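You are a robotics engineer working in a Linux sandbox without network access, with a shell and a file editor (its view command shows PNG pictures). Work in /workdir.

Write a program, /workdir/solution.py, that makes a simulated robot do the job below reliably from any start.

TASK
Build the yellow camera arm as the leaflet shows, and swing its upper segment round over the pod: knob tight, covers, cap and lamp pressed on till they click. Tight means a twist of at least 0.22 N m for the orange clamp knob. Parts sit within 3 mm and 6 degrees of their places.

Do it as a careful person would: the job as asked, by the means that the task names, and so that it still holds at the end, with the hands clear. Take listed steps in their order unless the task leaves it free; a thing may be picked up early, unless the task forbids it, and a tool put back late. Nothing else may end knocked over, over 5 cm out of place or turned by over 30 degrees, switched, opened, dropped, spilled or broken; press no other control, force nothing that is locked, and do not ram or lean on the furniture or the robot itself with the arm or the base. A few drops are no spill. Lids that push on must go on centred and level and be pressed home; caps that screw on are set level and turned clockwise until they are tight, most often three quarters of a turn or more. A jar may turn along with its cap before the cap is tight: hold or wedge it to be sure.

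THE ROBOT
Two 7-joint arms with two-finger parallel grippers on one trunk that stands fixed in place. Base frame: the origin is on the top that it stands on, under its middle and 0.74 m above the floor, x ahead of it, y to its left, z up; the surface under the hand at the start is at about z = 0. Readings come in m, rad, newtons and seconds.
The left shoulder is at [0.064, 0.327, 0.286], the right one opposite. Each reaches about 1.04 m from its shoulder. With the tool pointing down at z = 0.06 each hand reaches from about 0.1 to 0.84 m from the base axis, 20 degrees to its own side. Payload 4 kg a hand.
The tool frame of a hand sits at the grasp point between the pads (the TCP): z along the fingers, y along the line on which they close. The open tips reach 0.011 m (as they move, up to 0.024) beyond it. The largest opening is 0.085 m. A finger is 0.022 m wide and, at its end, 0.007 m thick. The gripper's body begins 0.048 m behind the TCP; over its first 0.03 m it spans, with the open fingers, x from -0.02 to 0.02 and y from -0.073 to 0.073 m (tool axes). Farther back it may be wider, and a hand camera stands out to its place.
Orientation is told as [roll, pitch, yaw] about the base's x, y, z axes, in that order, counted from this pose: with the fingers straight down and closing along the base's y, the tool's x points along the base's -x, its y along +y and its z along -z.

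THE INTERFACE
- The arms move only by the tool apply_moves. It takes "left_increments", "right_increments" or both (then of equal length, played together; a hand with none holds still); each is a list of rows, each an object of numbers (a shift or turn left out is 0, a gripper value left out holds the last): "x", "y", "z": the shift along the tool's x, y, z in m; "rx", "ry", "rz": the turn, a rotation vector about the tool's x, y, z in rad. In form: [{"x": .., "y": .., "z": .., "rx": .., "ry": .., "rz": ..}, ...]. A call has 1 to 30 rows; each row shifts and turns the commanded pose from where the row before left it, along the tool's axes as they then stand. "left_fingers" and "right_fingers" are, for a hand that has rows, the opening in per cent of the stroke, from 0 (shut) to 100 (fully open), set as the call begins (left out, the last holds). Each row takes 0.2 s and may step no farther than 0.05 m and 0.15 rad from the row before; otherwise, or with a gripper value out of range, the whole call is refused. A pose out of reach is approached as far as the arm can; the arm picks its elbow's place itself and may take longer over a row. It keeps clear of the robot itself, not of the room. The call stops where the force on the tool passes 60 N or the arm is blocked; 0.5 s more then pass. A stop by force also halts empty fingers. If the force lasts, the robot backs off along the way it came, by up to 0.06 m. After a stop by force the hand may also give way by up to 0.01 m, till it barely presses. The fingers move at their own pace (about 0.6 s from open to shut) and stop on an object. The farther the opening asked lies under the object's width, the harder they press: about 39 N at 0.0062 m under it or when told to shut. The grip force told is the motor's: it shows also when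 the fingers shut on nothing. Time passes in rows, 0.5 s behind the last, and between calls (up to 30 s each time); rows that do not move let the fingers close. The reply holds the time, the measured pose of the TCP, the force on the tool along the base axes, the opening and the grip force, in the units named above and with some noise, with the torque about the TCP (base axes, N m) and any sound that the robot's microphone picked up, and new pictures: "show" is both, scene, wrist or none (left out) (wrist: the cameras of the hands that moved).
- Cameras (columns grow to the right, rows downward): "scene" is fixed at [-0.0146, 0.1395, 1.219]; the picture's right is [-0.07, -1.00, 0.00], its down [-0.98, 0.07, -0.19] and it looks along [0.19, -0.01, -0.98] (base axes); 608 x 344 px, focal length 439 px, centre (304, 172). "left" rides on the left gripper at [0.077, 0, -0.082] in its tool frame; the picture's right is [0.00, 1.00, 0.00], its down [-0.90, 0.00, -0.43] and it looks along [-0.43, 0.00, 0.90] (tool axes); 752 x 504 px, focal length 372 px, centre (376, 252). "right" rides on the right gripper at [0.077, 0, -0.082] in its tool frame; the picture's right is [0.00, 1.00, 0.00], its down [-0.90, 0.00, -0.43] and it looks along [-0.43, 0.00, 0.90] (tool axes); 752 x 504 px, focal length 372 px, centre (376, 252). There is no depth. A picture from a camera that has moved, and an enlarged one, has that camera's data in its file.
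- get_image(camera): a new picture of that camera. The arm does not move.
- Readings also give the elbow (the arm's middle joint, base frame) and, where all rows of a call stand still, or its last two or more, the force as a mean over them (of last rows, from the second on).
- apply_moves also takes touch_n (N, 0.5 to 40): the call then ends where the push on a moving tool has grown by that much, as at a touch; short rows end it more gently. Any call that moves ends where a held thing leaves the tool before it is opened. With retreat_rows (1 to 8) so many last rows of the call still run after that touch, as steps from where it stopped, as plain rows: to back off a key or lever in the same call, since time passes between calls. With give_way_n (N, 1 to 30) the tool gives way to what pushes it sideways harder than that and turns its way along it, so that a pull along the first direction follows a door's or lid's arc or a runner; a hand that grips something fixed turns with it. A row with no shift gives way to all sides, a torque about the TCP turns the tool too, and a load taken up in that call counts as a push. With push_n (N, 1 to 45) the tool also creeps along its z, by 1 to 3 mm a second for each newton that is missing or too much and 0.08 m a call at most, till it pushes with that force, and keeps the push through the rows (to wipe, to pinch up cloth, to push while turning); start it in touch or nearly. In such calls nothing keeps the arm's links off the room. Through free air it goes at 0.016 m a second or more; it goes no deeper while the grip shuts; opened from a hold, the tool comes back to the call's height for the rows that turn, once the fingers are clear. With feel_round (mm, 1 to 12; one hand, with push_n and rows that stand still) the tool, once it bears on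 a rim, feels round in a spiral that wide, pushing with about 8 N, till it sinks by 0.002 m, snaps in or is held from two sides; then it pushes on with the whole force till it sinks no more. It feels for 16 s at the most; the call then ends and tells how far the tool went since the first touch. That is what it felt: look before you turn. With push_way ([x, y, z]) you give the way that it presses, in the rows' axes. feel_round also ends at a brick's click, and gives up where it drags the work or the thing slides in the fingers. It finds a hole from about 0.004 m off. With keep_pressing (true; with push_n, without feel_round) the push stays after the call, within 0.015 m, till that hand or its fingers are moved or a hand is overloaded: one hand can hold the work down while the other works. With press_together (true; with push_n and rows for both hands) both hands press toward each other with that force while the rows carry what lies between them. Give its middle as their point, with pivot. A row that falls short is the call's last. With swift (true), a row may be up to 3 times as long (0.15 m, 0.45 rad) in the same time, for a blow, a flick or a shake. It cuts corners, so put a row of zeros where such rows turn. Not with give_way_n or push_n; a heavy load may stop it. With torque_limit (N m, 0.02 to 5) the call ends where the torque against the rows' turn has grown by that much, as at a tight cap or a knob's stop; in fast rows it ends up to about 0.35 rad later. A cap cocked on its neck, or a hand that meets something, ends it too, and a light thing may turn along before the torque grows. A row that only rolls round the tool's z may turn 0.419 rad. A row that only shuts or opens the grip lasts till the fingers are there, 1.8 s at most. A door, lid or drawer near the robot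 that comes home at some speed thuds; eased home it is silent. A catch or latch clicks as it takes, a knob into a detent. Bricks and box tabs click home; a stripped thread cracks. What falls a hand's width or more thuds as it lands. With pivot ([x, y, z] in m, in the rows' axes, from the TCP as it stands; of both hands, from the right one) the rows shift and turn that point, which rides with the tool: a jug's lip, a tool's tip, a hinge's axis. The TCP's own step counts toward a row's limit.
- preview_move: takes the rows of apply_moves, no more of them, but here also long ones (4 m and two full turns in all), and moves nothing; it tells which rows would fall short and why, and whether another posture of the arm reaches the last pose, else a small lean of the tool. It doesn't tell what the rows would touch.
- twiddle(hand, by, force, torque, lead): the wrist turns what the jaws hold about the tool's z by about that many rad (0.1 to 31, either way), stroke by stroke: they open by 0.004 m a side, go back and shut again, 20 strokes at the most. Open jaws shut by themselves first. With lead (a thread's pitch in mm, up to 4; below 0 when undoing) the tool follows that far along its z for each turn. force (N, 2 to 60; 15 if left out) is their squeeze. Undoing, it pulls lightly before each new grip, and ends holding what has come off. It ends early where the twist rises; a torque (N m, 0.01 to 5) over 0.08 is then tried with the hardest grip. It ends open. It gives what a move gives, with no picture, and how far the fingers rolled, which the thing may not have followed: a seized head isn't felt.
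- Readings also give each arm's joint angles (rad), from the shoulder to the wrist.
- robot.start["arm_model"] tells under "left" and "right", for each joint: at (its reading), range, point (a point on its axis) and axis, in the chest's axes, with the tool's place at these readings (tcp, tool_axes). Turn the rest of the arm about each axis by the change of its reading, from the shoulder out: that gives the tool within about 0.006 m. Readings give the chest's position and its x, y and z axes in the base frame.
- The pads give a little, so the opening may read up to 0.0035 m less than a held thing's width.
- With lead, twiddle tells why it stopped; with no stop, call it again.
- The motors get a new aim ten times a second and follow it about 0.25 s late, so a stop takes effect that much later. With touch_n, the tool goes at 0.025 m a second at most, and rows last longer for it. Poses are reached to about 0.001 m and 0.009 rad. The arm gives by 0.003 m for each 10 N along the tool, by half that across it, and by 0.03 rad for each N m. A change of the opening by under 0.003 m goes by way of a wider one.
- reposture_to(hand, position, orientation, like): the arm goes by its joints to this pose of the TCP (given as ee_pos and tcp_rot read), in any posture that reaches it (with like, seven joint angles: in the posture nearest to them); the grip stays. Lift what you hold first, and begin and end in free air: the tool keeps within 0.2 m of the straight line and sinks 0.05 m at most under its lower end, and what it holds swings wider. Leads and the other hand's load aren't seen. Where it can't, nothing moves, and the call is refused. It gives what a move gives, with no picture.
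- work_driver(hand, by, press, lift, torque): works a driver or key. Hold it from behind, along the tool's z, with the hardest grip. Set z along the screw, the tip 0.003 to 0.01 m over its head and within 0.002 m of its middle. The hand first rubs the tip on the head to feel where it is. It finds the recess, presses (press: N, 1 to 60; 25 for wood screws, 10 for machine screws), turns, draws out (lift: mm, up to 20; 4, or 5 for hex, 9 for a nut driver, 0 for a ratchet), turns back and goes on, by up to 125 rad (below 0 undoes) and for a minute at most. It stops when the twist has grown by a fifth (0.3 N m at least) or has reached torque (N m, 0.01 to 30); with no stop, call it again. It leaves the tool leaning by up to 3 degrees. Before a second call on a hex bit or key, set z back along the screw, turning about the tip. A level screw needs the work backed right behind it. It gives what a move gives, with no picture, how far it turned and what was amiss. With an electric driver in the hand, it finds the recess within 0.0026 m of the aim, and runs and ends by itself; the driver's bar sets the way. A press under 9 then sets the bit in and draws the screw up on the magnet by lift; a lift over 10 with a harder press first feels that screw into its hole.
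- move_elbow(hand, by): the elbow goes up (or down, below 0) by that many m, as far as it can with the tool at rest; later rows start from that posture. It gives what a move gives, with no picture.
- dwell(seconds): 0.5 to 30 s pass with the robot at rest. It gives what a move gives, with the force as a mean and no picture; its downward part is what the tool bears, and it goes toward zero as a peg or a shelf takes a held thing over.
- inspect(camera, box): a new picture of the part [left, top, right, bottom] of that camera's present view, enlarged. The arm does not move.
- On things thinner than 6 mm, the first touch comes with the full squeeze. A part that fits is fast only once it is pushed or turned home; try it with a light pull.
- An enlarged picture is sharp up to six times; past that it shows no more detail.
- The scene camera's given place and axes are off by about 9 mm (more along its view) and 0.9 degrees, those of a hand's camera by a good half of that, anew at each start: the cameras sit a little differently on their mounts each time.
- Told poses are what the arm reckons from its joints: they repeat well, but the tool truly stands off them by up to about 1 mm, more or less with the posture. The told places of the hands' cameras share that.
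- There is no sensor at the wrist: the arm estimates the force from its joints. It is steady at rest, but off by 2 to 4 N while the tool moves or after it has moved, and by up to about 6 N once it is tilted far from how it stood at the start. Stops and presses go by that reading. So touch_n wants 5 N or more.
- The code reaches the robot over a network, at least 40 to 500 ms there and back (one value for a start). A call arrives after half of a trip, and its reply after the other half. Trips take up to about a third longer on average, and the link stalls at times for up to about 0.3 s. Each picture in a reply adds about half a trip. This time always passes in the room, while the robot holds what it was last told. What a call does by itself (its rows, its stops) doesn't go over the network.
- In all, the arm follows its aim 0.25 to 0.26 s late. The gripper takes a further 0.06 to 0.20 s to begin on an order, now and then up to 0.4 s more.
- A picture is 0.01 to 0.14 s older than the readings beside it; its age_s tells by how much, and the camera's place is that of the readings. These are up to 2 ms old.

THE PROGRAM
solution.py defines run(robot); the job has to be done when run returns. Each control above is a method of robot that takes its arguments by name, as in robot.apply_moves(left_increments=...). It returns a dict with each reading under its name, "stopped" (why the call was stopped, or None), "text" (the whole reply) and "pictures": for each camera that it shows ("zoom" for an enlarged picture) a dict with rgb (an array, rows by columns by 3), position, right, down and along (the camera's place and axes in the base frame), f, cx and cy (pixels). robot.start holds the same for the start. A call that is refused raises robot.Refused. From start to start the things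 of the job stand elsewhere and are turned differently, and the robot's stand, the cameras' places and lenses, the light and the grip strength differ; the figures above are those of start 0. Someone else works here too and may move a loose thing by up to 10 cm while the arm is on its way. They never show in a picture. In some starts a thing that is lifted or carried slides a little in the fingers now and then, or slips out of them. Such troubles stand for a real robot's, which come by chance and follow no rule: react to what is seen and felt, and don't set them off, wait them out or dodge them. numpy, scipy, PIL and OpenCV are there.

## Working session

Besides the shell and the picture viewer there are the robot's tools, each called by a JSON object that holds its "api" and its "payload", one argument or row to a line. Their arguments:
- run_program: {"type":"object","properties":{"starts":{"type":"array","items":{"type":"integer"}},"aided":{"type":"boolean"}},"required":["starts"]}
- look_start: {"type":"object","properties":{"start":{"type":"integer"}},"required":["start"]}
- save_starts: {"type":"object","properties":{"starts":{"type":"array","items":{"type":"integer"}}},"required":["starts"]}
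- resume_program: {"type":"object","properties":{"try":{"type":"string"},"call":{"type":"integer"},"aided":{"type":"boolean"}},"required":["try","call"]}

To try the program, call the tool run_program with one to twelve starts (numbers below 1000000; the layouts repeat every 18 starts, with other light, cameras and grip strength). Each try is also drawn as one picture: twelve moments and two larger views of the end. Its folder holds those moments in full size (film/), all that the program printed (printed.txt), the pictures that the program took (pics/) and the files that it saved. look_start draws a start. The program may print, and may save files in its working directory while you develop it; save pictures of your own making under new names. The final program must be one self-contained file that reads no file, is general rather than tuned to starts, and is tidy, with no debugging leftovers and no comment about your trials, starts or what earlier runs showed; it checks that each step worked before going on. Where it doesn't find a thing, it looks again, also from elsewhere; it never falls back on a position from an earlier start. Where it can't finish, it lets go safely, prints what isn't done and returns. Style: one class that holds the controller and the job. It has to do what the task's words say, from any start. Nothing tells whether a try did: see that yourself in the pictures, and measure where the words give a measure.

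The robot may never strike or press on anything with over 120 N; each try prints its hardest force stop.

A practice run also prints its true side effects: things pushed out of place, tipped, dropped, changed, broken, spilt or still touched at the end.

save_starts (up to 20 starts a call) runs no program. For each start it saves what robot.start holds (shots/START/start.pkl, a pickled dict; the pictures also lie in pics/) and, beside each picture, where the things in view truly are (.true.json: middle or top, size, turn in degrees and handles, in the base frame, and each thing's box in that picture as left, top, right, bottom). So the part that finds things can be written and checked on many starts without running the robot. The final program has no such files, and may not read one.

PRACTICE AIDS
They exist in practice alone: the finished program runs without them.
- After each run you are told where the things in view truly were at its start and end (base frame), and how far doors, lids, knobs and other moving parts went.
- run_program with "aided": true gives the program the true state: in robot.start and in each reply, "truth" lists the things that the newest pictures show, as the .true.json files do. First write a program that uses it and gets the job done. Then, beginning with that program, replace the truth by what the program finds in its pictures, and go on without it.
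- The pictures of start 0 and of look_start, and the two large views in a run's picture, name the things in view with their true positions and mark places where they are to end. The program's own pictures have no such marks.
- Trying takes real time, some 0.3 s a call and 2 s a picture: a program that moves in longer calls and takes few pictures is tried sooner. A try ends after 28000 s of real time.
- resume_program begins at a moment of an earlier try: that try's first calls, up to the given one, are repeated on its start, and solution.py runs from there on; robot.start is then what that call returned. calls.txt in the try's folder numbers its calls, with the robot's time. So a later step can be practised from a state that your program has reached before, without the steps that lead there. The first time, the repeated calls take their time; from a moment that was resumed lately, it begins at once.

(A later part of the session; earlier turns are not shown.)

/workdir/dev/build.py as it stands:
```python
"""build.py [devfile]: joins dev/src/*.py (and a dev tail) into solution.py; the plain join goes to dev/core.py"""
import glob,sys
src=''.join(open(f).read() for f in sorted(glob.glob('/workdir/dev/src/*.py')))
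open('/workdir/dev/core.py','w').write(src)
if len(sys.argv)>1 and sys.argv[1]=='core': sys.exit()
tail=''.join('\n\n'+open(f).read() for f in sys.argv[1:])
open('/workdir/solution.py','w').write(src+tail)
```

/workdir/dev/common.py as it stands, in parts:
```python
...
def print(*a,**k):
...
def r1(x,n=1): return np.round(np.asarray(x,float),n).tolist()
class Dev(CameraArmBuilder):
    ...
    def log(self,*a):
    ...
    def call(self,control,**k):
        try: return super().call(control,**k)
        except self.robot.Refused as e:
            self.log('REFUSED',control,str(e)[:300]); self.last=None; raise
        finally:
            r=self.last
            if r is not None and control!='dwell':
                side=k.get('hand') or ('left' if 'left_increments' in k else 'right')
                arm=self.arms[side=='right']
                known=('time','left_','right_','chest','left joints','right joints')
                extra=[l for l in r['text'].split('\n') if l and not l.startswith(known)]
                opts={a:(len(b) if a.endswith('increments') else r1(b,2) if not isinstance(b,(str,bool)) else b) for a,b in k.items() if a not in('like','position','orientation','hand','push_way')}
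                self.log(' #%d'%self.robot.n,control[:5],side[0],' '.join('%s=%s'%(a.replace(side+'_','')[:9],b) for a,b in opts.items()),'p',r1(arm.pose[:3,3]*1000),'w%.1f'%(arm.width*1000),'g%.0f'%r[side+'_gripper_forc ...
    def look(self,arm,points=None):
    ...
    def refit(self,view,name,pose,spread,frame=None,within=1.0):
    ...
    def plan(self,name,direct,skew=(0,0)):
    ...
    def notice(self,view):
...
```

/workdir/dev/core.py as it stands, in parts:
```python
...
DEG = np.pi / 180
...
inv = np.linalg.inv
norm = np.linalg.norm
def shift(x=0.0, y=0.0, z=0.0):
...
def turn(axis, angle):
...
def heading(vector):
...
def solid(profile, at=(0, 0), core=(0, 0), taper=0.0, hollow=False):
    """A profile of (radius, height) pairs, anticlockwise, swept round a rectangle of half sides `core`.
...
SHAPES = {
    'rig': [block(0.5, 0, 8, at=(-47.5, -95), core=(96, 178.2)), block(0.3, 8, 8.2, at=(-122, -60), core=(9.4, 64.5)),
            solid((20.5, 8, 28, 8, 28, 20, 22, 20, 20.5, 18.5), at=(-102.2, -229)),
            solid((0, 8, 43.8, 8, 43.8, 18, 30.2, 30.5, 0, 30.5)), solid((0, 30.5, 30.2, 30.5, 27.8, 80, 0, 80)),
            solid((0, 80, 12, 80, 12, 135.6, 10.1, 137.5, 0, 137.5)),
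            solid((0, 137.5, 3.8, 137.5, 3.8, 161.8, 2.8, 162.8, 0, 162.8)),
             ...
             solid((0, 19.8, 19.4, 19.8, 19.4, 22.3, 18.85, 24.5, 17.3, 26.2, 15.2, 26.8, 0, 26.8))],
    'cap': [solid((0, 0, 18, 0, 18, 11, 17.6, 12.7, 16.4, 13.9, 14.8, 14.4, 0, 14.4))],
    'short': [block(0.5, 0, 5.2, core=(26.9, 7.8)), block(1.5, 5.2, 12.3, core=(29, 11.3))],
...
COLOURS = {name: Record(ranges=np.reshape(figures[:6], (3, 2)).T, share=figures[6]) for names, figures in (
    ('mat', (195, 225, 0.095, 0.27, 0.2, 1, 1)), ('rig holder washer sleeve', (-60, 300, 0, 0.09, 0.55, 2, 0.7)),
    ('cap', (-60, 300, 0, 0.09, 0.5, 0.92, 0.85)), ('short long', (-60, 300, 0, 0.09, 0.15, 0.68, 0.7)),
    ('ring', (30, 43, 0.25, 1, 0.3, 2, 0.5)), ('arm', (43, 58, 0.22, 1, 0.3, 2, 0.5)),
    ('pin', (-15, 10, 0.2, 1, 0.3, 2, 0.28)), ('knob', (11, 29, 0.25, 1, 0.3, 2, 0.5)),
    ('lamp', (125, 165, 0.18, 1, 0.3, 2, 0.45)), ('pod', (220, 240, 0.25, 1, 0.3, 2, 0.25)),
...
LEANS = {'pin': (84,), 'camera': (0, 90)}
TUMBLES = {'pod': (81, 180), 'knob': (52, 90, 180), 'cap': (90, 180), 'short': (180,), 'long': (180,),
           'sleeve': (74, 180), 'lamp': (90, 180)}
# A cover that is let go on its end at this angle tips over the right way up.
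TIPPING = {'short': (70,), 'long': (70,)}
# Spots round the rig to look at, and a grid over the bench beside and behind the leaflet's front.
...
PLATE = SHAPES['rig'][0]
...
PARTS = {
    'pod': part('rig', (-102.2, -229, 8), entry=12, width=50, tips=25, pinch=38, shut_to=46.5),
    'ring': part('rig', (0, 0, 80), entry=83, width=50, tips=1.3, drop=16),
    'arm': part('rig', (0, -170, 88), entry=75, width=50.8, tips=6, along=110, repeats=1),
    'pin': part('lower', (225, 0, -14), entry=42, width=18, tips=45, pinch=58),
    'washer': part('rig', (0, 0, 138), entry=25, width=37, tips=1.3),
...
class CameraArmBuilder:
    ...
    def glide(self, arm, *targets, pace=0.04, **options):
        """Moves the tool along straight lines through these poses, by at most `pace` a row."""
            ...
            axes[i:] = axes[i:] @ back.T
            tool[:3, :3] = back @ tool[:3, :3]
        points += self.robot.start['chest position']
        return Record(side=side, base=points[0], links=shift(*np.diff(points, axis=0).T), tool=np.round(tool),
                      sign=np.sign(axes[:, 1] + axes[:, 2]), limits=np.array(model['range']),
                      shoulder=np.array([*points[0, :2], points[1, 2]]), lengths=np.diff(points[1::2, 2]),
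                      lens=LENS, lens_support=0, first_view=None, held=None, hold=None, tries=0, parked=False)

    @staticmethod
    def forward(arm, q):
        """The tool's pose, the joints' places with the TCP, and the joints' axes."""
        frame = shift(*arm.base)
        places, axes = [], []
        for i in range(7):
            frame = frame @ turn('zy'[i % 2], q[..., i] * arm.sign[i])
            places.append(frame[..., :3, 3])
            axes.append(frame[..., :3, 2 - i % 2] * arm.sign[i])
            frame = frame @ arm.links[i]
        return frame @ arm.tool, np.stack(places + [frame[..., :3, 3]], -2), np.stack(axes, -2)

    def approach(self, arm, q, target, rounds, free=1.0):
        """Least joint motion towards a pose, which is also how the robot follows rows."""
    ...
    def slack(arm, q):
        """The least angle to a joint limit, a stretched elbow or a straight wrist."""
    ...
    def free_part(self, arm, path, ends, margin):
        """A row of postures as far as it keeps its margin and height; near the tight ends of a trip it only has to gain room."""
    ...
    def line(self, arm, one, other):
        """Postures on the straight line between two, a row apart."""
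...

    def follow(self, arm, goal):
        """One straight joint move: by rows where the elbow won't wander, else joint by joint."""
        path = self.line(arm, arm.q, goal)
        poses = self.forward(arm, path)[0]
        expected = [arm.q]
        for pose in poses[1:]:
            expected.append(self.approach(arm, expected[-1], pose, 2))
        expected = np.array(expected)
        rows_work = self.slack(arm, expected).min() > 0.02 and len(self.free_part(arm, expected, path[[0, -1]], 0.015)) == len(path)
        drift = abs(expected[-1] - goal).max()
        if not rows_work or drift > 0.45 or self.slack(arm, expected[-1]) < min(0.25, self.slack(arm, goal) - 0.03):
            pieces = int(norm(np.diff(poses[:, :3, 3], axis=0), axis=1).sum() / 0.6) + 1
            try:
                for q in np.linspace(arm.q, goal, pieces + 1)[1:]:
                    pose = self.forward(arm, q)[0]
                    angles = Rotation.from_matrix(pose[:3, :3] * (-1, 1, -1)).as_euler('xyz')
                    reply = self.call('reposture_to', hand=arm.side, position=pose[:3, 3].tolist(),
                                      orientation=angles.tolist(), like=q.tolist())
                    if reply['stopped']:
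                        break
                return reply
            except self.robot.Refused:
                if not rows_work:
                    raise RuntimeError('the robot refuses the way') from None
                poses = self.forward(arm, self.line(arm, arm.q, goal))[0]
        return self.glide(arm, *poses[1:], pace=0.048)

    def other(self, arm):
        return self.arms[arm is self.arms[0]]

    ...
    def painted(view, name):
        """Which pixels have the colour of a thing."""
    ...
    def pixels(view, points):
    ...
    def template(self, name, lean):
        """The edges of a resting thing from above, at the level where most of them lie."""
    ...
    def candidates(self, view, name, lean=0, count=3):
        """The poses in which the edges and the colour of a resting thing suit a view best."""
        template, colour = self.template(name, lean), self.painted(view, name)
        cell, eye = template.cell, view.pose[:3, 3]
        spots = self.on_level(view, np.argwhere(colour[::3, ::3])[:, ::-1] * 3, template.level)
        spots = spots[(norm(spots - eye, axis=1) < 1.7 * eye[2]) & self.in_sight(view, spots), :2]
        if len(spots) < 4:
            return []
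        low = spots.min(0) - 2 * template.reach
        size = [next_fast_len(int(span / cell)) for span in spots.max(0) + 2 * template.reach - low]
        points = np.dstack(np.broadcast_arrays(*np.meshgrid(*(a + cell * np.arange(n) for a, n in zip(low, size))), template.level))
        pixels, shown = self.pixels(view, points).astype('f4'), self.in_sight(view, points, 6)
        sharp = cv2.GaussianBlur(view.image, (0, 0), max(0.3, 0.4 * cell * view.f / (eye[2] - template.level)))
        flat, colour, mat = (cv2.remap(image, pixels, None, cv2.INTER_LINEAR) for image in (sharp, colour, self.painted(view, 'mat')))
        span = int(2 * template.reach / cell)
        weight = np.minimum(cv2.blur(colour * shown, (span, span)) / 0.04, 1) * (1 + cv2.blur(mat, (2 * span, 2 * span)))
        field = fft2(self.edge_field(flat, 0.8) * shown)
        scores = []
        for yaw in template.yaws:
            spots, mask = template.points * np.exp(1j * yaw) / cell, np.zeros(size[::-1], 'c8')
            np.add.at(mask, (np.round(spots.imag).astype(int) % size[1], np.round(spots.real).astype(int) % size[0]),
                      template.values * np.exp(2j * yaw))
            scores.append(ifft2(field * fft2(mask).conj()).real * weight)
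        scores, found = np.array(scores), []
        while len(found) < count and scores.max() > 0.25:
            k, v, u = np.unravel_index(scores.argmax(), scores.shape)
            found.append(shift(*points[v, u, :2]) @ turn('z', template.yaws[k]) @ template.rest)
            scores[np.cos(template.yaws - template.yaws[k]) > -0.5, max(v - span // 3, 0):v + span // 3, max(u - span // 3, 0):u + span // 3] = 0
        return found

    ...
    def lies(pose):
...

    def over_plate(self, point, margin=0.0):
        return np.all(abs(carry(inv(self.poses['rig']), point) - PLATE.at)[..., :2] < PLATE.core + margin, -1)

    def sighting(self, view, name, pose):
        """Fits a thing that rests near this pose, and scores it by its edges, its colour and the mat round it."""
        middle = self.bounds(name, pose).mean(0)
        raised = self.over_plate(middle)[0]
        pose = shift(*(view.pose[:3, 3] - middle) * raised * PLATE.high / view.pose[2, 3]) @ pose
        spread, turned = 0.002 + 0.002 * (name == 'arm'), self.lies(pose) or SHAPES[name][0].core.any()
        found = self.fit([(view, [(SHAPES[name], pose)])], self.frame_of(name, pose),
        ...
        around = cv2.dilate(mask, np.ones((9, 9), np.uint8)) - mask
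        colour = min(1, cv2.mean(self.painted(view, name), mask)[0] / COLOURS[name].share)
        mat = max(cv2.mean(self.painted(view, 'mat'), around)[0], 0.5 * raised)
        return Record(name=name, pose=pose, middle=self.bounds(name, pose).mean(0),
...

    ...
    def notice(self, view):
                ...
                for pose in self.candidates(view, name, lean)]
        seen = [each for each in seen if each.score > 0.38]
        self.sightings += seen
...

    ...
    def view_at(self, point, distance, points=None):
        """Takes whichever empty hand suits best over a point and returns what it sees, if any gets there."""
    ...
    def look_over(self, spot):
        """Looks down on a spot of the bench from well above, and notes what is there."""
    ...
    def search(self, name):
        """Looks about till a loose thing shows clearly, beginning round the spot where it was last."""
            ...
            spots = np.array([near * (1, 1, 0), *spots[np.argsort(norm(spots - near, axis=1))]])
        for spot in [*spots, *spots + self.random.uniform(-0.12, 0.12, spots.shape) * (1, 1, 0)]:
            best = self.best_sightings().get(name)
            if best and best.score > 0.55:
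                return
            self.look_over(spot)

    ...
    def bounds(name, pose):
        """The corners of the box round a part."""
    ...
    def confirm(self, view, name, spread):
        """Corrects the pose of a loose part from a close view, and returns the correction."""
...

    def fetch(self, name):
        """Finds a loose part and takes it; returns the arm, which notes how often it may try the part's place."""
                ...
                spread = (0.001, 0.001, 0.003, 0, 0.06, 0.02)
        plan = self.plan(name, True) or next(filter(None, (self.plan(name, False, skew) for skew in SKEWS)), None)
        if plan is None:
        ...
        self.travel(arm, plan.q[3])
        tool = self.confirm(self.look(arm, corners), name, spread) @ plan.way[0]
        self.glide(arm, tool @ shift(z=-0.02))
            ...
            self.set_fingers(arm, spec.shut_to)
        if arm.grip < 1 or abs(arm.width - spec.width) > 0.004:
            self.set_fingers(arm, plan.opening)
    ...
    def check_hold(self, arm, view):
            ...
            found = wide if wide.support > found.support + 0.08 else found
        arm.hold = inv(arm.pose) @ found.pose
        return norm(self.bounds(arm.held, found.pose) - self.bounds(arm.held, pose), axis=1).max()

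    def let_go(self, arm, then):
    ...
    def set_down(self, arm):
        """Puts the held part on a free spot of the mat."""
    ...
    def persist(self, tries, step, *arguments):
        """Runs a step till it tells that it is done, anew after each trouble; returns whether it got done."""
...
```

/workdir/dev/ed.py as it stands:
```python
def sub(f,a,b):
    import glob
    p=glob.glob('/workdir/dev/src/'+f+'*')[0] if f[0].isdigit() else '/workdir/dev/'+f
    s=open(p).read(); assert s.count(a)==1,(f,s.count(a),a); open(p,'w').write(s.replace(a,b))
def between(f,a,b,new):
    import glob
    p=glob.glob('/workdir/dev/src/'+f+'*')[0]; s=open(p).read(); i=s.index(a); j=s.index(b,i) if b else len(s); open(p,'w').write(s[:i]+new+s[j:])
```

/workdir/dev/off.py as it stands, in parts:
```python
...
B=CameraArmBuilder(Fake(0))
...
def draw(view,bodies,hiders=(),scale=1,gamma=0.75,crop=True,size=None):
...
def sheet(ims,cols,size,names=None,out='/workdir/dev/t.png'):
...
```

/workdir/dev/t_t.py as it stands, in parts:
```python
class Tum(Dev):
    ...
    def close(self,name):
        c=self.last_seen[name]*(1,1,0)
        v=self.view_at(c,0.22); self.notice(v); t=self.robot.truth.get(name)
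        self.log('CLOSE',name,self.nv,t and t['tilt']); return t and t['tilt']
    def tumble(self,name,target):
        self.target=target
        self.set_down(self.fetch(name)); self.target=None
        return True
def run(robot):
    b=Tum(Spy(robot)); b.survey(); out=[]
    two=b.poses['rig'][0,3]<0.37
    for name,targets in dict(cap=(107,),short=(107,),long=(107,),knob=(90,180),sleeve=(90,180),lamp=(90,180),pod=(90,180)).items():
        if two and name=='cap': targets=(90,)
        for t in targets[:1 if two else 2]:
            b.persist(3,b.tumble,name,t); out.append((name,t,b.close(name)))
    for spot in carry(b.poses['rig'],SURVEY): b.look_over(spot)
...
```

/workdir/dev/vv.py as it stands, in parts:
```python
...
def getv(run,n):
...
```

View /workdir/dev/t.png

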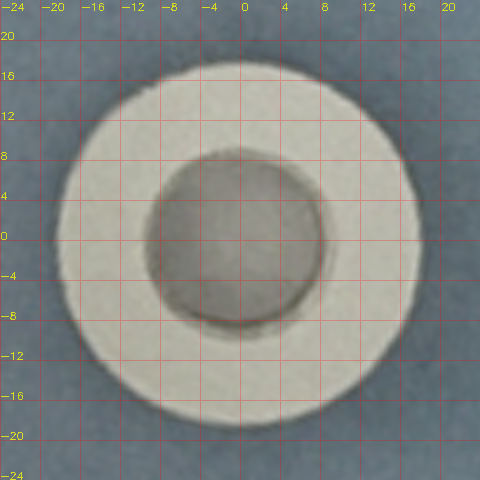

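```bash
cd /workdir/dev; python3 - <<'E'
from ed import *
sub('20',"'cap': [solid((0, 0, 18, 0, 18, 11,","'cap': [solid((0, 7, 9.3, 7, 9.3, 0, 18, 0, 18, 11,")
sub('20',"""# A cover that is let go on its end at this angle tips over the right way up.
TIPPING = {'short': (70,), 'long': (70,)}""","""# A flat part that is let go on its edge at this angle tips over the right way up.
TIPPING = {'cap': (70,), 'short': (70,), 'long': (70,)}""")
sub('60',"if arm.grip < 1 or abs(arm.width - spec.width) > 0.004:","if arm.grip < 1 or not spec.width - 0.004 < arm.width < plan.opening - 0.01:")
between('30',"    def follow(","    def other(",'''    def reposture(self, arm, goal, splits=3):
        """Moves joint by joint, in halves where the way is long or the robot refuses it whole."""
        poses = self.forward(arm, np.linspace(arm.q, goal, 9))[0]
        if norm(np.diff(poses[:, :3, 3], axis=0), axis=1).sum() < 0.6 or not splits:
            angles = Rotation.from_matrix(poses[-1, :3, :3] * (-1, 1, -1)).as_euler('xyz')
            try:
                return self.call('reposture_to', hand=arm.side, position=poses[-1, :3, 3].tolist(),
                                 orientation=angles.tolist(), like=goal.tolist())
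            except self.robot.Refused:
                if not splits:
                    raise
        reply = self.reposture(arm, (arm.q + goal) / 2, splits - 1)
        return reply if reply['stopped'] else self.reposture(arm, goal, splits - 1)

    def follow(self, arm, goal):
        """One straight joint move: by rows where the elbow won't wander, else joint by joint."""
        path = self.line(arm, arm.q, goal)
        expected = [arm.q]
        for pose in self.forward(arm, path[1:])[0]:
            expected.append(self.approach(arm, expected[-1], pose, 2))
        expected = np.array(expected)
        rows_work = self.slack(arm, expected).min() > 0.02 and len(self.free_part(arm, expected, path[[0, -1]], 0.015)) == len(path)
        drift = abs(expected[-1] - goal).max()
        if not rows_work or drift > 0.45 or self.slack(arm, expected[-1]) < min(0.25, self.slack(arm, goal) - 0.03):
            try:
                return self.reposture(arm, goal)
            except self.robot.Refused:
                if not rows_work:
                    raise
        return self.glide(arm, *self.forward(arm, self.line(arm, arm.q, goal)[1:])[0], pace=0.048)

''')
sub('common.py',"self.log('REFUSED',control,str(e)[:300]);","self.log('REFUSED',control,str(e)[:300],k.get('hand'),r1(self.arms[k.get('hand')=='right'].q,2),r1(k.get('like',0),2),r1(k.get('position',0),3));")
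sub('t_t.py',"self.set_down(self.fetch(name)); self.target=None","self.set_down(next((a for a in self.arms if a.held),None) or self.fetch(name)); self.target=None")
sub('t_t.py',"v=self.view_at(c,0.22); self.notice(v);","v=self.view_at(c,0.22); v and self.notice(v);")
sub('t_t.py',"c=self.last_seen[name]*(1,1,0)","self.target=None; self.persist(2,lambda:[self.set_down(a) for a in self.arms if a.held] or True); c=self.last_seen.get(name,np.array([.3,0,0]))*(1,1,0)")
sub('t_t.py',"two=b.poses['rig'][0,3]<0.37","two=b.poses['rig'][1,3]<0.2")
sub('t_t.py',"""        if two and name=='cap': targets=(90,)
""","""        if two and name=='cap': targets=(90,)
        if name=='long' or (name in('cap','short') and two and 0): continue
""")
E
python3 build.py common.py t_t.py
```

```text
(no output)
```

{"api": "run_program", "payload": {
  "starts": [1,11],
  "aided": true
}}

```text
start 1: the program ran to its end; ended at 1066 s after 446 calls; force stops 0; side effects: none; picture: runs/020_start1/film.png
truly, at the start (base frame, m): bronze thrust ring middle [0.168, 0.237, 0.004], turned 122.0 degrees; yellow jointed arm middle [0.171, -0.126, 0.025], turned 67.0 degrees; red locating pin middle [0.585, 0.338, 0.007], turned -4.0 degrees; test pod middle [0.461, -0.202, 0.022], turned 131.0 degrees; thick washer middle [0.33, 0.484, 0.004], turned -96.0 degrees; nylon sleeve middle [0.475, -0.058, 0.015], turned -101.0 degrees; round camera middle [0.226, 0.467, 0.044], turned 69.0 degrees; orange clamp knob middle [0.319, 0.568, 0.014], turned 146.0 degrees; long cable cover middle [0.523, 0.646, 0.007], turned -105.0 degrees; short cable cover middle [0.305, -0.13, 0.007], turned -85.0 degrees; grey elbow cap middle [0.404, -0.117, 0.008], turned -117.0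 degrees; camera arm upper segment middle [0.195, -0.068, 0.049], turned to 0.0 degrees (shut 0.0, open 120.0); leaflet middle [0.625, 0.042, 0.133], turned -90.0 degrees; parts holder middle [0.455, 0.48, 0.013], turned -90.0 degrees; pen pot middle [0.675, 0.4, 0.049], turned -90.0 degrees
truly, at the end (base frame, m): bronze thrust ring middle [0.168, 0.237, 0.004], turned 122.0 degrees; yellow jointed arm middle [0.171, -0.126, 0.025], turned 67.0 degrees; red locating pin middle [0.585, 0.338, 0.007], turned -4.0 degrees; test pod middle [0.395, -0.231, 0.022], turned 9.0 degrees; thick washer middle [0.33, 0.484, 0.004], turned -96.0 degrees; nylon sleeve middle [0.281, -0.319, 0.015], turned -76.0 degrees; round camera middle [0.226, 0.467, 0.044], turned 69.0 degrees; orange clamp knob middle [0.418, 0.631, 0.019], turned 170.0 degrees; long cable cover middle [0.523, 0.646, 0.007], turned -105.0 degrees; grey elbow cap middle [0.392, -0.327, 0.008], turned -85.0 degrees; leaflet middle [0.625, 0.042, 0.133], turned -90.0 degrees; camera arm upper segment middle [0.195, -0.068, 0.049], turned to 0.0 degrees (shut 0.0, open 120.0); tape measure middle [0.675, -0.26, 0.033], turned -110.0 degrees; two-way radio middle [0.67, -0.38, 0.093], turned -78.0 degrees
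truly, parts that move: camera arm upper segment turns from 0 (shut) to 120 (open) degrees: 0 at the start, 0 to 0 on the way, 0 at the end
Trouble: the cap slipped out of the fingers.
Trouble: no hand can get at the knob.
Trouble: the knob is not where it was seen.
Trouble: the knob is not where it was seen.
Trouble: the sleeve slipped out of the fingers.
Trouble: no hand can get at the lamp.
Trouble: no hand can get at the lamp.
Trouble: no hand can get at the lamp.
Trouble: the pod is not in sight.
Trouble: the pod is not in sight.
Trouble: the pod is not in sight.
False [('cap', 107, 180), ('short', 107, 180), ('knob', 90, 87), ('knob', 180, 87), ('sleeve', 90, 74), ('sleeve', 180, 180), ('lamp', 90, 94), ('lamp', 180, 94), ('pod', 90, 81), ('pod', 180, 81)]

start 11: the program ran to its end; ended at 445 s after 209 calls; force stops 0; side effects: none; picture: runs/020_start11/film.png
truly, at the start (base frame, m): bronze thrust ring middle [0.209, 0.093, 0.004], turned 166.0 degrees; yellow jointed arm middle [0.136, -0.139, 0.025], turned -78.0 degrees; red locating pin middle [0.563, 0.259, 0.007], turned 149.0 degrees; test pod middle [0.38, -0.229, 0.022], turned 56.0 degrees; thick washer middle [0.251, 0.259, 0.004], turned 31.0 degrees; nylon sleeve middle [0.245, -0.302, 0.015], turned 71.0 degrees; round camera middle [0.249, 0.325, 0.044], turned -155.0 degrees; orange clamp knob middle [0.232, 0.185, 0.014], turned -168.0 degrees; long cable cover middle [0.557, 0.433, 0.007], turned 124.0 degrees; short cable cover middle [0.359, -0.416, 0.007], turned -132.0 degrees; grey elbow cap middle [0.346, -0.336, 0.008], turned -34.0 degrees; green signal lamp middle [0.251, -0.148, 0.013], turned -108.0 degrees; parts holder middle [0.455, 0.33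, 0.013], turned -90.0 degrees; leaflet middle [0.616, -0.046, 0.133], turned -92.0 degrees; pen pot middle [0.675, 0.25, 0.049], turned -90.0 degrees; camera arm upper segment middle [0.149, -0.201, 0.049], turned to 0.0 degrees (shut 0.0, open 120.0)
truly, at the end (base frame, m): bronze thrust ring middle [0.209, 0.093, 0.004], turned 166.0 degrees; yellow jointed arm middle [0.136, -0.139, 0.025], turned -78.0 degrees; red locating pin middle [0.563, 0.259, 0.007], turned 149.0 degrees; test pod middle [0.104, 0.202, 0.022], turned 52.0 degrees; nylon sleeve middle [0.253, -0.482, 0.017], turned -134.0 degrees; orange clamp knob middle [0.359, -0.391, 0.019], turned -163.0 degrees; long cable cover middle [0.557, 0.433, 0.007], turned 124.0 degrees; short cable cover middle [0.353, 0.461, 0.007], turned 101.0 degrees; green signal lamp middle [0.173, 0.295, 0.012], turned 160.0 degrees; camera arm upper segment middle [0.149, -0.201, 0.049], turned to 0.0 degrees (shut 0.0, open 120.0); tape measure middle [0.675, -0.41, 0.033], turned -110.0 degrees; two-way radio middle [0.67, -0.53, 0.093], turned -78.0 degrees
truly, parts that move: camera arm upper segment turns from 0 (shut) to 120 (open) degrees: 0 at the start, 0 to 0 on the way, 0 at the end
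Trouble: the fingers missed the pod.
True [('cap', 90, 92), ('short', 107, 180), ('knob', 90, 85), ('sleeve', 90, 74), ('lamp', 90, 94), ('pod', 90, 81)]
```

```bash
cd /workdir; grep -E "REFUSED|PRINT|CLOSE|thud| fit " runs/020_start1/log.txt | sed -e 's/  */ /g; s/, /,/g; s/it found no way there; nothing moved//' | cut -c1-150 | grep -v -E "fit (cap|short)" | head -60; grep -B1 CLOSE runs/020_start11/log.txt | cut -c1-150 | grep -v '^--'; grep -E "REFUSED" runs/020_start11/log.txt | sed -e 's/  */ /g; s/, /,/g; s/it found no way there; nothing moved//'
```

```text
 75.5 REFUSED reposture_to  left [1.4,0.53,-0.02,1.74,1.21,1.12,-2.14] [0.77,0.55,0.0,2.27,0.4,1.16,0.16] [0.218,0.33,0.145]
 82.3 PRINT Trouble: the cap slipped out of the fingers.
 146.9 CLOSE cap 11 180
 177.4 REFUSED reposture_to  right [1.23,0.75,0.19,1.62,0.39,1.66,-2.67] [1.08,0.85,0.0,1.25,-0.72,1.56,-0.86] [0.101,0.187,0.202]
 199.6 CLOSE short 14 180
 220.7 fit knob [1.4,2.3,0.0,0.0,0.0,0.0] sup 0.55 n 308 err [1.7,0.1,-0.5] tilt 0
 229.0 fit knob [-0.3,0.0,-0.2,-0.1,0.4,0.1] sup 0.61 n 243 err [1.5,-0.6,0.0] tilt 0
 262.3 CLOSE knob 17 87
 273.2 PRINT Trouble: no hand can get at the knob.
 295.6 fit knob [-4.3,1.2,3.7,0.0,13.6,-5.2] sup 0.31 n 313 err [1.8,2.8,2.1] tilt 87
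 295.6 PRINT Trouble: the knob is not where it was seen.
 311.9 fit knob [-2.9,0.2,-0.4,0.0,11.2,-3.4] sup 0.24 n 304 err [0.8,1.5,-2.0] tilt 87
 311.9 PRINT Trouble: the knob is not where it was seen.
 314.8 CLOSE knob 26 87
 325.5 fit sleeve [0.5,3.3,0.0,0.0,0.0,0.0] sup 0.63 n 383 err [0.4,-2.6,0.0] tilt 0
 332.6 fit sleeve [0.3,0.0,-1.0,0.1,0.0,-0.0] sup 0.62 n 356 err [0.7,-1.6,0.7] tilt 0
 378.6 CLOSE sleeve 29 74
 382.4 fit sleeve [-0.1,-0.1,1.7,0.0,-0.0,0.3] sup 0.76 n 346 err [0.3,0.0,2.5] tilt 74
 387.1 fit sleeve [-1.1,-0.5,-0.5,0.0,0.2,-0.0] sup 0.55 n 392 err [1.1,-0.9,2.0] tilt 74
 394.5 PRINT Trouble: the sleeve slipped out of the fingers.
 406.5 fit sleeve [-0.0,0.6,0.9,0.0,-0.5,0.2] sup 0.78 n 348 err [-0.0,-0.1,1.4] tilt 74
 411.3 fit sleeve [-1.0,-0.4,0.4,0.0,-0.4,-0.2] sup 0.56 n 391 err [0.9,-0.5,1.8] tilt 74
 418.9 fit sleeve [0.8,0.9,1.6,0.1,1.6,-0.1] sup 0.28 n 138 err [-0.3,1.7,1.5] tilt 74
 418.9 fit sleeve [0.6,0.7,3.8,0.0,5.5,0.0] sup 0.28 n 257 err [-2.2,2.7,-0.5] tilt 74
 418.9 fit sleeve [-0.3,-0.0,0.3,0.1,0.0,-0.1] sup 0.31 n 257 err [-2.4,2.7,-0.9] tilt 74
 444.8 CLOSE sleeve 36 180
 456.3 fit lamp [0.0,2.2,0.0,0.0,0.0,0.0] sup 0.82 n 206 err [-0.3,0.1,0.0] tilt 0
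 463.4 fit lamp [-0.1,-0.1,-0.8,-0.0,0.0,0.0] sup 0.83 n 110 err [-0.5,0.5,0.8] tilt 1
 510.9 CLOSE lamp 39 94
 516.3 fit lamp [-0.8,0.4,-1.6,0.0,3.5,-1.1] sup 0.57 n 201 err [0.9,-0.2,-1.5] tilt 94
 516.3 PRINT Trouble: no hand can get at the lamp.
 526.7 fit lamp [0.0,-0.8,-1.8,0.0,3.4,-2.7] sup 0.59 n 209 err [1.1,-1.0,-1.8] tilt 94
 526.7 PRINT Trouble: no hand can get at the lamp.
 537.9 fit lamp [-0.2,-0.8,-2.3,0.0,3.5,-1.9] sup 0.57 n 209 err [1.0,-0.6,-2.4] tilt 94
 537.9 PRINT Trouble: no hand can get at the lamp.
 541.6 CLOSE lamp 45 94
 554.3 fit pod [-1.1,-3.6,0.0,0.0,0.0,0.0] sup 0.72 n 353 err [1.0,-2.1,0.5] tilt 0
 561.4 fit pod [-0.2,-0.0,-1.4,0.2,-0.4,-0.1] sup 0.69 n 687 err [0.6,-2.1,1.0] tilt 0
 563.2 REFUSED reposture_to  left [0.8,0.73,0.1,1.4,-0.66,0.76,-1.88] [0.85,0.39,0.0,2.01,0.95,-0.45,-0.68] [0.387,-0.207,0.291]
 607.3 CLOSE pod 48 81
 731.1 PRINT Trouble: the pod is not in sight.
 865.9 PRINT Trouble: the pod is not in sight.
 997.7 PRINT Trouble: the pod is not in sight.
1014.1 CLOSE pod 85 81
1065.2 PRINT False [('cap',107,180),('short',107,180),('knob',90,87),('knob',180,87),('sleeve',90,74),('sleeve',180,180),('lamp',90,94),('lamp',180,94
 101.1 SEEN pod90 long90 shor87 came86 hold86 wash86 ring78 lamp78 slee69 pin66@84 knob64 arm63 cap41@90
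 101.1 CLOSE cap 8 92
 157.9 SEEN pod90 long90 shor87@180 came86 hold86 wash86 ring78 lamp78 slee69 pin66@84 knob64 arm63 cap41@90
 157.9 CLOSE short 11 180
 202.2 SEEN pod90 long90 shor87@180 came86 hold86 wash86 ring78 lamp78 slee69 pin66@84 arm63 cap41@90 knob38@52
 202.2 CLOSE knob 14 85
 258.5 SEEN pod90 long90 shor87@180 came86 hold86 wash86 ring78 lamp78 pin66@84 arm63 slee57@74 cap41@90 knob38@52
 258.5 CLOSE sleeve 17 74
 310.7 SEEN pod90 long90 shor87@180 came86 hold86 wash86 ring78 lamp77@90 pin66@84 arm63 slee57@74 cap49@90 knob38@52
 310.7 CLOSE lamp 20 94
 377.6 SEEN long90 shor87@180 came86 hold86 wash86 ring79 lamp77@90 pin66@84 arm63 slee57@74 knob56@52 cap49@90
 377.6 CLOSE pod 25 81
 287.0 REFUSED reposture_to  right [0.98,0.36,-0.03,1.76,0.72,0.33,-0.14] [0.97,0.81,0.0,1.83,1.46,-0.89,-0.58] [0.186,0.278,0.14]
```

```bash
cd /workdir/dev; cat > z1.py <<'E'
"""crops round the true place of tumbled parts, with the model at the true pose"""
from vv import *
def truepose(name,t):
    best=None
    c=np.array(t['centre']); return c
ims=[];names=[]
for a in sys.argv[1:]:
    run,rest=a.split('/'); n,name=rest.split(':'); v=getv(run,int(n)); t=v.truth[name]
    c=B.pixels(v,np.array([t['centre']]))[0]; r=0.042*v.f/norm(v.pose[:3,3]-t['centre'])
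    M=np.array([[150/r,0,150-c[0]*150/r],[0,150/r,150-c[1]*150/r]])
    ims.append(cv2.warpAffine((255*(v.rgb/255.)**0.75).astype('u1'),M,(300,300),flags=cv2.INTER_CUBIC)); names.append(rest+' %s'%t['tilt'])
if os.path.exists('t.png'): os.remove('t.png')
sheet(ims,5,(300,300),names)
E
grep -E "VIEW" ../runs/020_start1/log.txt | awk '$6>1.1{printf "%s:%s ",$1,$3}'; python3 z1.py 020_start1/{17:knob,22:knob,25:knob,29:sleeve,30:sleeve,36:sleeve,39:lamp,40:lamp,48:pod,85:pod} 020_start11/{8:cap,14:knob,25:pod,11:short,20:lamp}
```

```text
65.3:6 73.0:7 96.8:9 104.6:10 168.1:12 175.4:13 220.7:15 229.0:16 295.6:22 311.9:25 325.5:27 332.6:28 382.4:30 387.1:31 406.5:33 411.3:34 418.9:35 456.3:37 463.4:38 516.3:40 526.7:42 537.9:44 554.3:46 561.4:47 
```

View /workdir/dev/t.png

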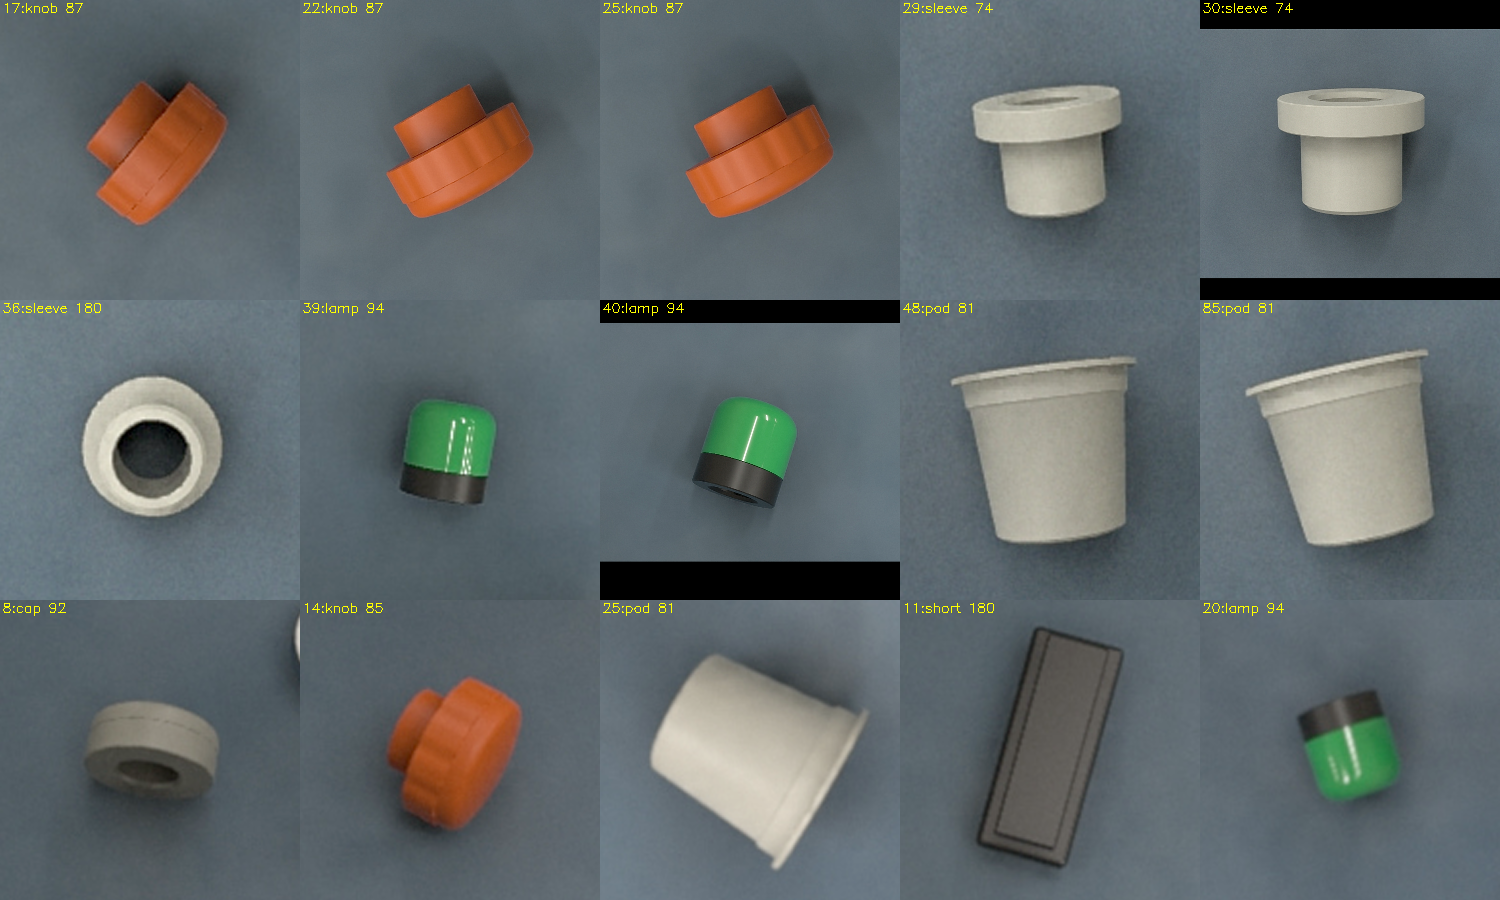

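```bash
cd /workdir/dev; python3 - <<'E'
from ed import *
sub('20',"""TUMBLES = {'pod': (81, 180), 'knob': (52, 90, 180), 'cap': (90, 180), 'short': (180,), 'long': (180,),
           'sleeve': (74, 180), 'lamp': (90, 180)}""","""TUMBLES = {'pod': (81, 180), 'knob': (52, 87, 180), 'cap': (91, 180), 'short': (180,), 'long': (180,),
           'sleeve': (74, 180), 'lamp': (93, 180)}""")
E
python3 build.py core; cat > z2.py <<'E'
from vv import *
ims=[];names=[]
for a in sys.argv[1:]:
    run,rest=a.split('/'); n,name=rest.split(':'); v=getv(run,int(n)); t=v.truth[name]; B.poses=dict(v.poses); best=None
    for lean in (0,)+TUMBLES[name]:
        out=[]
        for p in B.candidates(v,name,lean):
            if norm((B.bounds(name,p).mean(0)-t['centre'])[:2])<0.02:
                s=B.sighting(v,name,p); out.append('%.2f h%.0f e%.0f'%(s.score,heading(s.pose[:,2])/DEG,1000*norm((s.middle-t['centre'])[:2])))
                if abs(lean-t['tilt'])<8 and (best is None or s.score>best.score): best=s
        print(rest if lean==0 else '',lean,out,end=' ')
    print()
    if best: ims.append(draw(v,[(SHAPES[name],best.pose)],size=(300,300))); names.append(rest)
if os.path.exists('t.png'): os.remove('t.png')
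sheet(ims,5,(300,300),names)
E
python3 z2.py 020_start1/{17:knob,21:knob,26:knob,29:sleeve,36:sleeve,39:lamp,11:cap,14:short} 020_start11/{8:cap,14:knob,17:sleeve,11:short}
```

```text
17:knob 0 ['0.33 h0 e4', '0.12 h0 e15']  52 ['0.37 h-98 e1', '0.37 h82 e5', '0.17 h-180 e16']  87 ['0.25 h84 e16', '0.38 h-97 e10']  180 ['0.25 h0 e3', '0.15 h0 e13'] 
21:knob 0 ['0.56 h0 e3', '0.20 h0 e9']  52 ['0.58 h-90 e1', '0.49 h83 e6', '0.26 h-172 e13']  87 []  180 ['0.42 h0 e2', '0.29 h0 e7', '0.23 h0 e10'] 
26:knob 0 ['0.32 h0 e5', '0.12 h0 e14']  52 ['0.37 h-97 e1', '0.37 h82 e6', '0.16 h-179 e16']  87 ['0.24 h83 e17', '0.40 h-97 e10']  180 ['0.24 h0 e5', '0.12 h0 e16'] 
29:sleeve 0 ['0.22 h0 e8']  74 ['0.80 h107 e0']  180 ['0.23 h0 e8'] 
36:sleeve 0 ['0.37 h0 e1']  74 ['0.25 h-22 e1', '0.26 h112 e2']  180 ['0.73 h0 e1'] 
39:lamp 0 ['0.31 h0 e2', '0.28 h0 e5', '0.23 h0 e9']  93 ['0.64 h-2 e3', '0.35 h174 e7', '0.23 h179 e16']  180 ['0.30 h0 e3', '0.31 h0 e4', '0.27 h0 e2'] 
11:cap 0 ['0.84 h0 e1', '0.13 h0 e10']  91 []  180 ['0.85 h0 e1'] 
14:short 0 ['0.93 h0 e1', '0.39 h0 e18', '0.36 h0 e0']  180 ['0.92 h10 e1', '0.35 h176 e2'] 
8:cap 0 ['0.12 h0 e0']  91 ['0.43 h-103 e1']  180 ['0.14 h0 e1'] 
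14:knob 0 ['0.33 h0 e3', '0.24 h0 e8']  52 ['0.39 h105 e1', '0.23 h-82 e8', '0.19 h-180 e12']  87 ['0.26 h112 e11']  180 ['0.22 h0 e3', '0.23 h0 e5'] 
17:sleeve 0 ['0.15 h0 e8']  74 ['0.57 h145 e1', '0.20 h-28 e6']  180 ['0.16 h0 e8'] 
11:short 0 ['0.77 h0 e0']  180 ['0.83 h100 e1', '0.38 h100 e18'] 
```

View /workdir/dev/t.png

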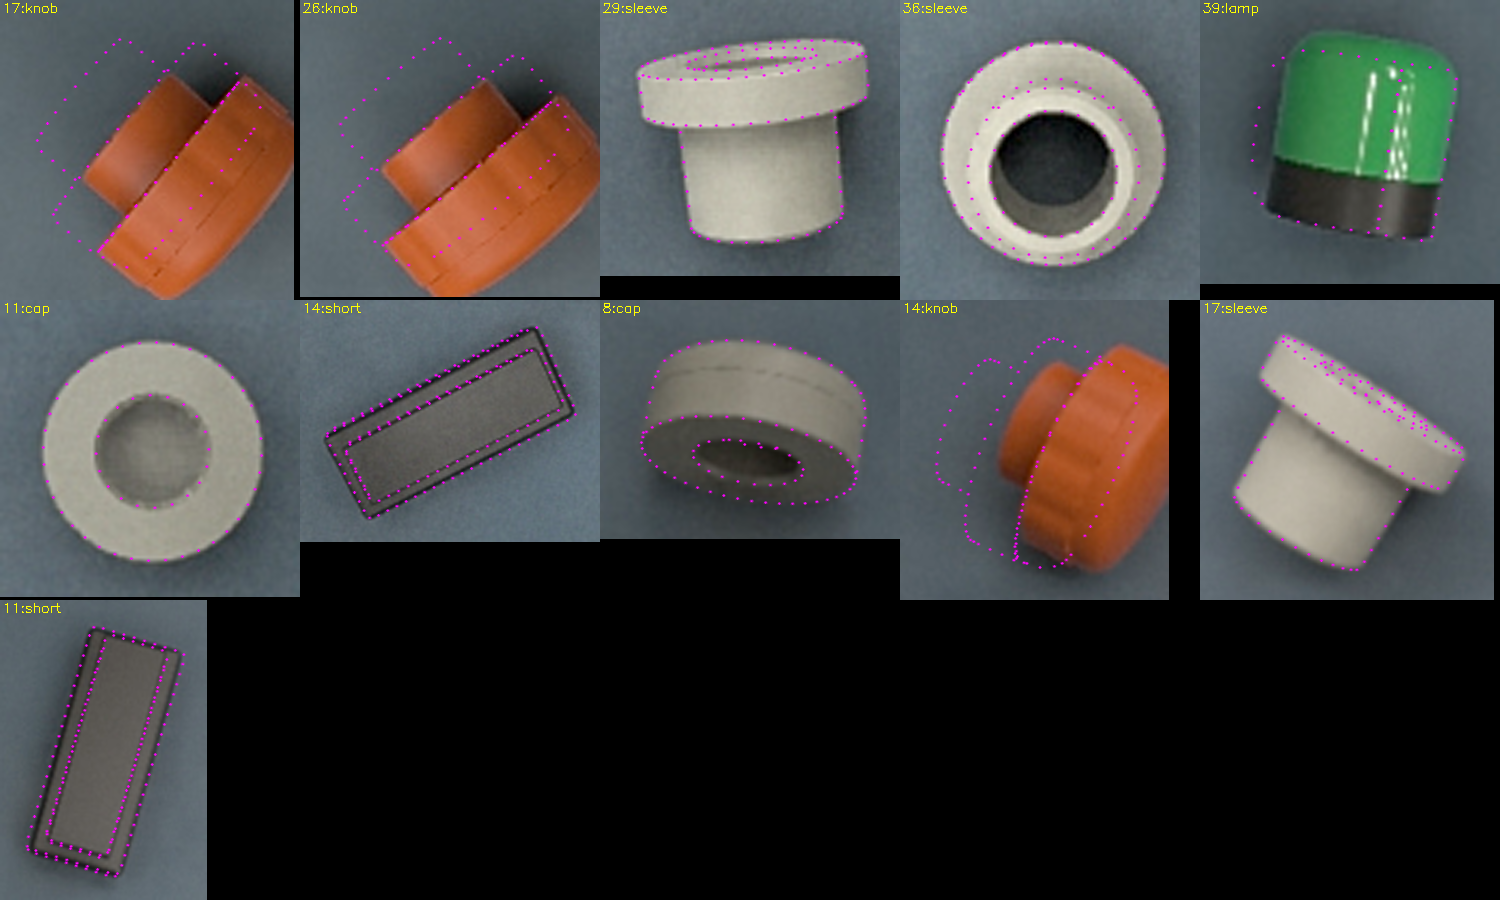

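```bash
cd /workdir/dev; python3 - <<'E'
from ed import *
sub('50',"""        template, colour = self.template(name, lean), self.painted(view, name)
""","""        template = self.template(name, lean)
        colour = self.painted(view, self.colour_of(name, template.rest))
""")
sub('50',"""        colour = min(1, cv2.mean(self.painted(view, name), mask)[0] / COLOURS[name].share)
""","""        colour = self.colour_of(name, pose)
        colour = min(1, cv2.mean(self.painted(view, colour), mask)[0] / COLOURS[colour].share)
""")
sub('50',"""    def over_plate(""","""    @staticmethod
    def colour_of(name, pose):
        \"\"\"The pod is as white as the washer but for its lid.\"\"\"
        return 'washer' if name == 'pod' and pose[2, 2] < 0.7 else name

    def over_plate(""")
sub('50',"if each.score > 0.38]","if each.score > (0.3 if each.name in self.last_seen else 0.38)]")
between('60',"    def fetch(","        plan = self.plan(name, True) or",'''    def likeliest_rest(self, view, name):
        """Of all the ways in which a part may rest where it was seen, the one that explains the most edges."""
        pose = self.poses[name]
        middle = self.bounds(name, pose).mean(0)
        spot = shift(*middle[:2], PLATE.high * self.over_plate(middle)[0]) @ turn('z', heading(pose[:, 0]))
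        poses = [spot @ turn('z', yaw * DEG) @ self.template(name, lean).rest
                 for lean in (0, *TUMBLES[name]) for yaw in range(0, 360, 24 if lean % 180 else 360)]
        fits = [self.refit(view, name, each, (0.004, 0.004, 0.001, 0, 0, 0.12 * self.lies(each) + 0.03 * (len(PARTS[name].turns) < 3)))
                for each in poses]
        return max(fits, key=lambda found: found.count * (found.support - 0.35)).pose

    def examine(self, name):
        """Looks closely at a part that lies on its side or may have tumbled; returns the doubt about its pose."""
        corners = self.bounds(name, self.poses[name])
        tumbled = name in TUMBLES and name in self.last_seen
        view = None
        if tumbled or self.lies(self.poses[name]):
            view = self.view_at(corners.mean(0), 0.24, corners + 0.3 * (corners - corners.mean(0)))
        if view and tumbled:
            self.poses[name] = self.likeliest_rest(view, name)
        if not self.lies(self.poses[name]):
            return 0.003, 0.003, 0, 0, 0, 0.03 * (len(PARTS[name].turns) < 3)
        if not view:
            return 0.003, 0.003, 0.003, 0, 0.06, 0.05
        self.confirm(view, name, (0.003, 0.003, 0.003, 0, 0.06, 0.05))
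        return 0.001, 0.001, 0.003, 0, 0.06, 0.02

    def fetch(self, name):
        """Finds a loose part and takes it; returns the arm, which notes how often it may try the part's place."""
        spec = PARTS[name]
        self.search(name)
        if name not in self.poses:
            raise RuntimeError(f'the {name} is not in sight')
        spread = self.examine(name)
''')
sub('60',"tool = self.confirm(self.look(arm, corners), name, spread) @ plan.way[0]","tool = self.confirm(self.look(arm, self.bounds(name, self.poses[name])), name, spread) @ plan.way[0]")
sub('60',"""        arm.hold = inv(arm.pose) @ found.pose
        return norm(self.bounds(arm.held, found.pose) - self.bounds(arm.held, pose), axis=1).max()
""","""        if found.support > 0.35:
            arm.hold = inv(arm.pose) @ found.pose
        return norm(self.bounds(arm.held, arm.pose @ arm.hold) - self.bounds(arm.held, pose), axis=1).max()
""")
sub('50',"""            if best and best.score > 0.55:
                return
            self.look_over(spot)""","""            if best and best.score > (0.55 if count < 2 else 0.45 if count < 6 else 0.3):
                return
            self.look_over(spot)""")
sub('50',"for spot in [*spots, *spots + self.random.uniform(-0.12, 0.12, spots.shape) * (1, 1, 0)]:","for count, spot in enumerate([*spots, *spots + self.random.uniform(-0.12, 0.12, spots.shape) * (1, 1, 0)]):")
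E
python3 build.py core; cat > z3.py <<'E'
from vv import *
ims=[];names=[]
of=B.refit
for a in sys.argv[1:]:
    run,rest=a.split('/'); n,name=rest.split(':'); v=getv(run,int(n)); t=v.truth[name]; B.poses={'rig':v.poses['rig']}
    yaw=t['yaw']*DEG
    if name in v.poses and name in('short','long'): yaw=heading(v.poses[name][:,0])
    B.poses[name]=shift(t['centre'][0]+0.002,t['centre'][1]-0.003,0)@turn('z',yaw); log=[]
    def rf(*a,**k):
        f=of(*a,**k); log.append((f.count*(f.support-.35),f.support,np.arccos(np.clip(f.pose[2,2],-1,1))/DEG,heading(f.pose[:,2])/DEG)); return f
    B.refit=rf; t0=time.time(); p=B.likeliest_rest(v,name)
    log.sort(reverse=True); b=log[0]; o=[x for x in log if abs(x[2]-b[2])>10 or (10<b[2]<170 and np.cos((x[3]-b[3])*DEG)<0.9)][0]
    print(rest,'true',t['tilt'],'best %.0f sup %.2f lean %.0f h %.0f'%b,'| next %.0f %.2f lean %.0f h %.0f'%o,'%.1fs'%(time.time()-t0))
    ims.append(draw(v,[(SHAPES[name],p)],size=(250,250))); names.append(rest)
if os.path.exists('t.png'): os.remove('t.png')
sheet(ims,6,(250,250),names)
E
python3 z3.py 020_start1/{22:knob,25:knob,15:knob,30:sleeve,36:sleeve,27:sleeve,40:lamp,37:lamp,11:cap,6:cap,14:short,12:short,48:pod,46:pod} 020_start11/{8:cap,14:knob,25:pod,11:short}
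```

```text
22:knob true 87 best 103 sup 0.69 lean 87 h -97 | next 31 0.46 lean 87 h 83 1.3s
25:knob true 87 best 103 sup 0.68 lean 87 h -97 | next 29 0.45 lean 87 h 83 1.2s
15:knob true 0 best 64 sup 0.56 lean 0 h 0 | next -16 0.30 lean 52 h 96 1.9s
30:sleeve true 74 best 146 sup 0.77 lean 74 h 107 | next -58 0.16 lean 0 h 0 0.9s
36:sleeve true 180 best 57 sup 0.80 lean 180 h -76 | next 13 0.47 lean 0 h 0 0.2s
27:sleeve true 0 best 167 sup 0.79 lean 0 h 0 | next -39 0.25 lean 74 h -94 1.1s
40:lamp true 94 best 50 sup 0.60 lean 93 h -93 | next -9 0.28 lean 0 h 0 0.8s
37:lamp true 0 best 98 sup 0.83 lean 0 h 0 | next 11 0.41 lean 93 h 79 1.0s
11:cap true 180 best 35 sup 0.94 lean 180 h -85 | next 25 0.98 lean 0 h 0 0.2s
6:cap true 0 best 56 sup 0.74 lean 0 h 0 | next 31 0.47 lean 180 h -117 1.0s
14:short true 180 best 89 sup 0.93 lean 180 h -169 | next 50 0.96 lean 0 h 0 0.0s
12:short true 0 best 84 sup 0.75 lean 0 h 0 | next 32 0.42 lean 180 h 94 0.1s
48:pod true 81 best 87 sup 0.92 lean 81 h 109 | next 10 0.40 lean 81 h 14 0.4s
46:pod true 0 best 153 sup 0.79 lean 0 h 0 | next -33 0.19 lean 81 h -7 1.1s
8:cap true 92 best 36 sup 0.72 lean 91 h -103 | next 15 0.72 lean 91 h 78 0.2s
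14:knob true 85 best 35 sup 0.65 lean 87 h 107 | next 10 0.42 lean 87 h -72 0.4s
25:pod true 81 best 56 sup 0.70 lean 81 h -53 | next -7 0.30 lean 81 h -149 0.4s
11:short true 180 best 87 sup 0.89 lean 180 h 101 | next 34 0.83 lean 0 h 0 0.0s
```

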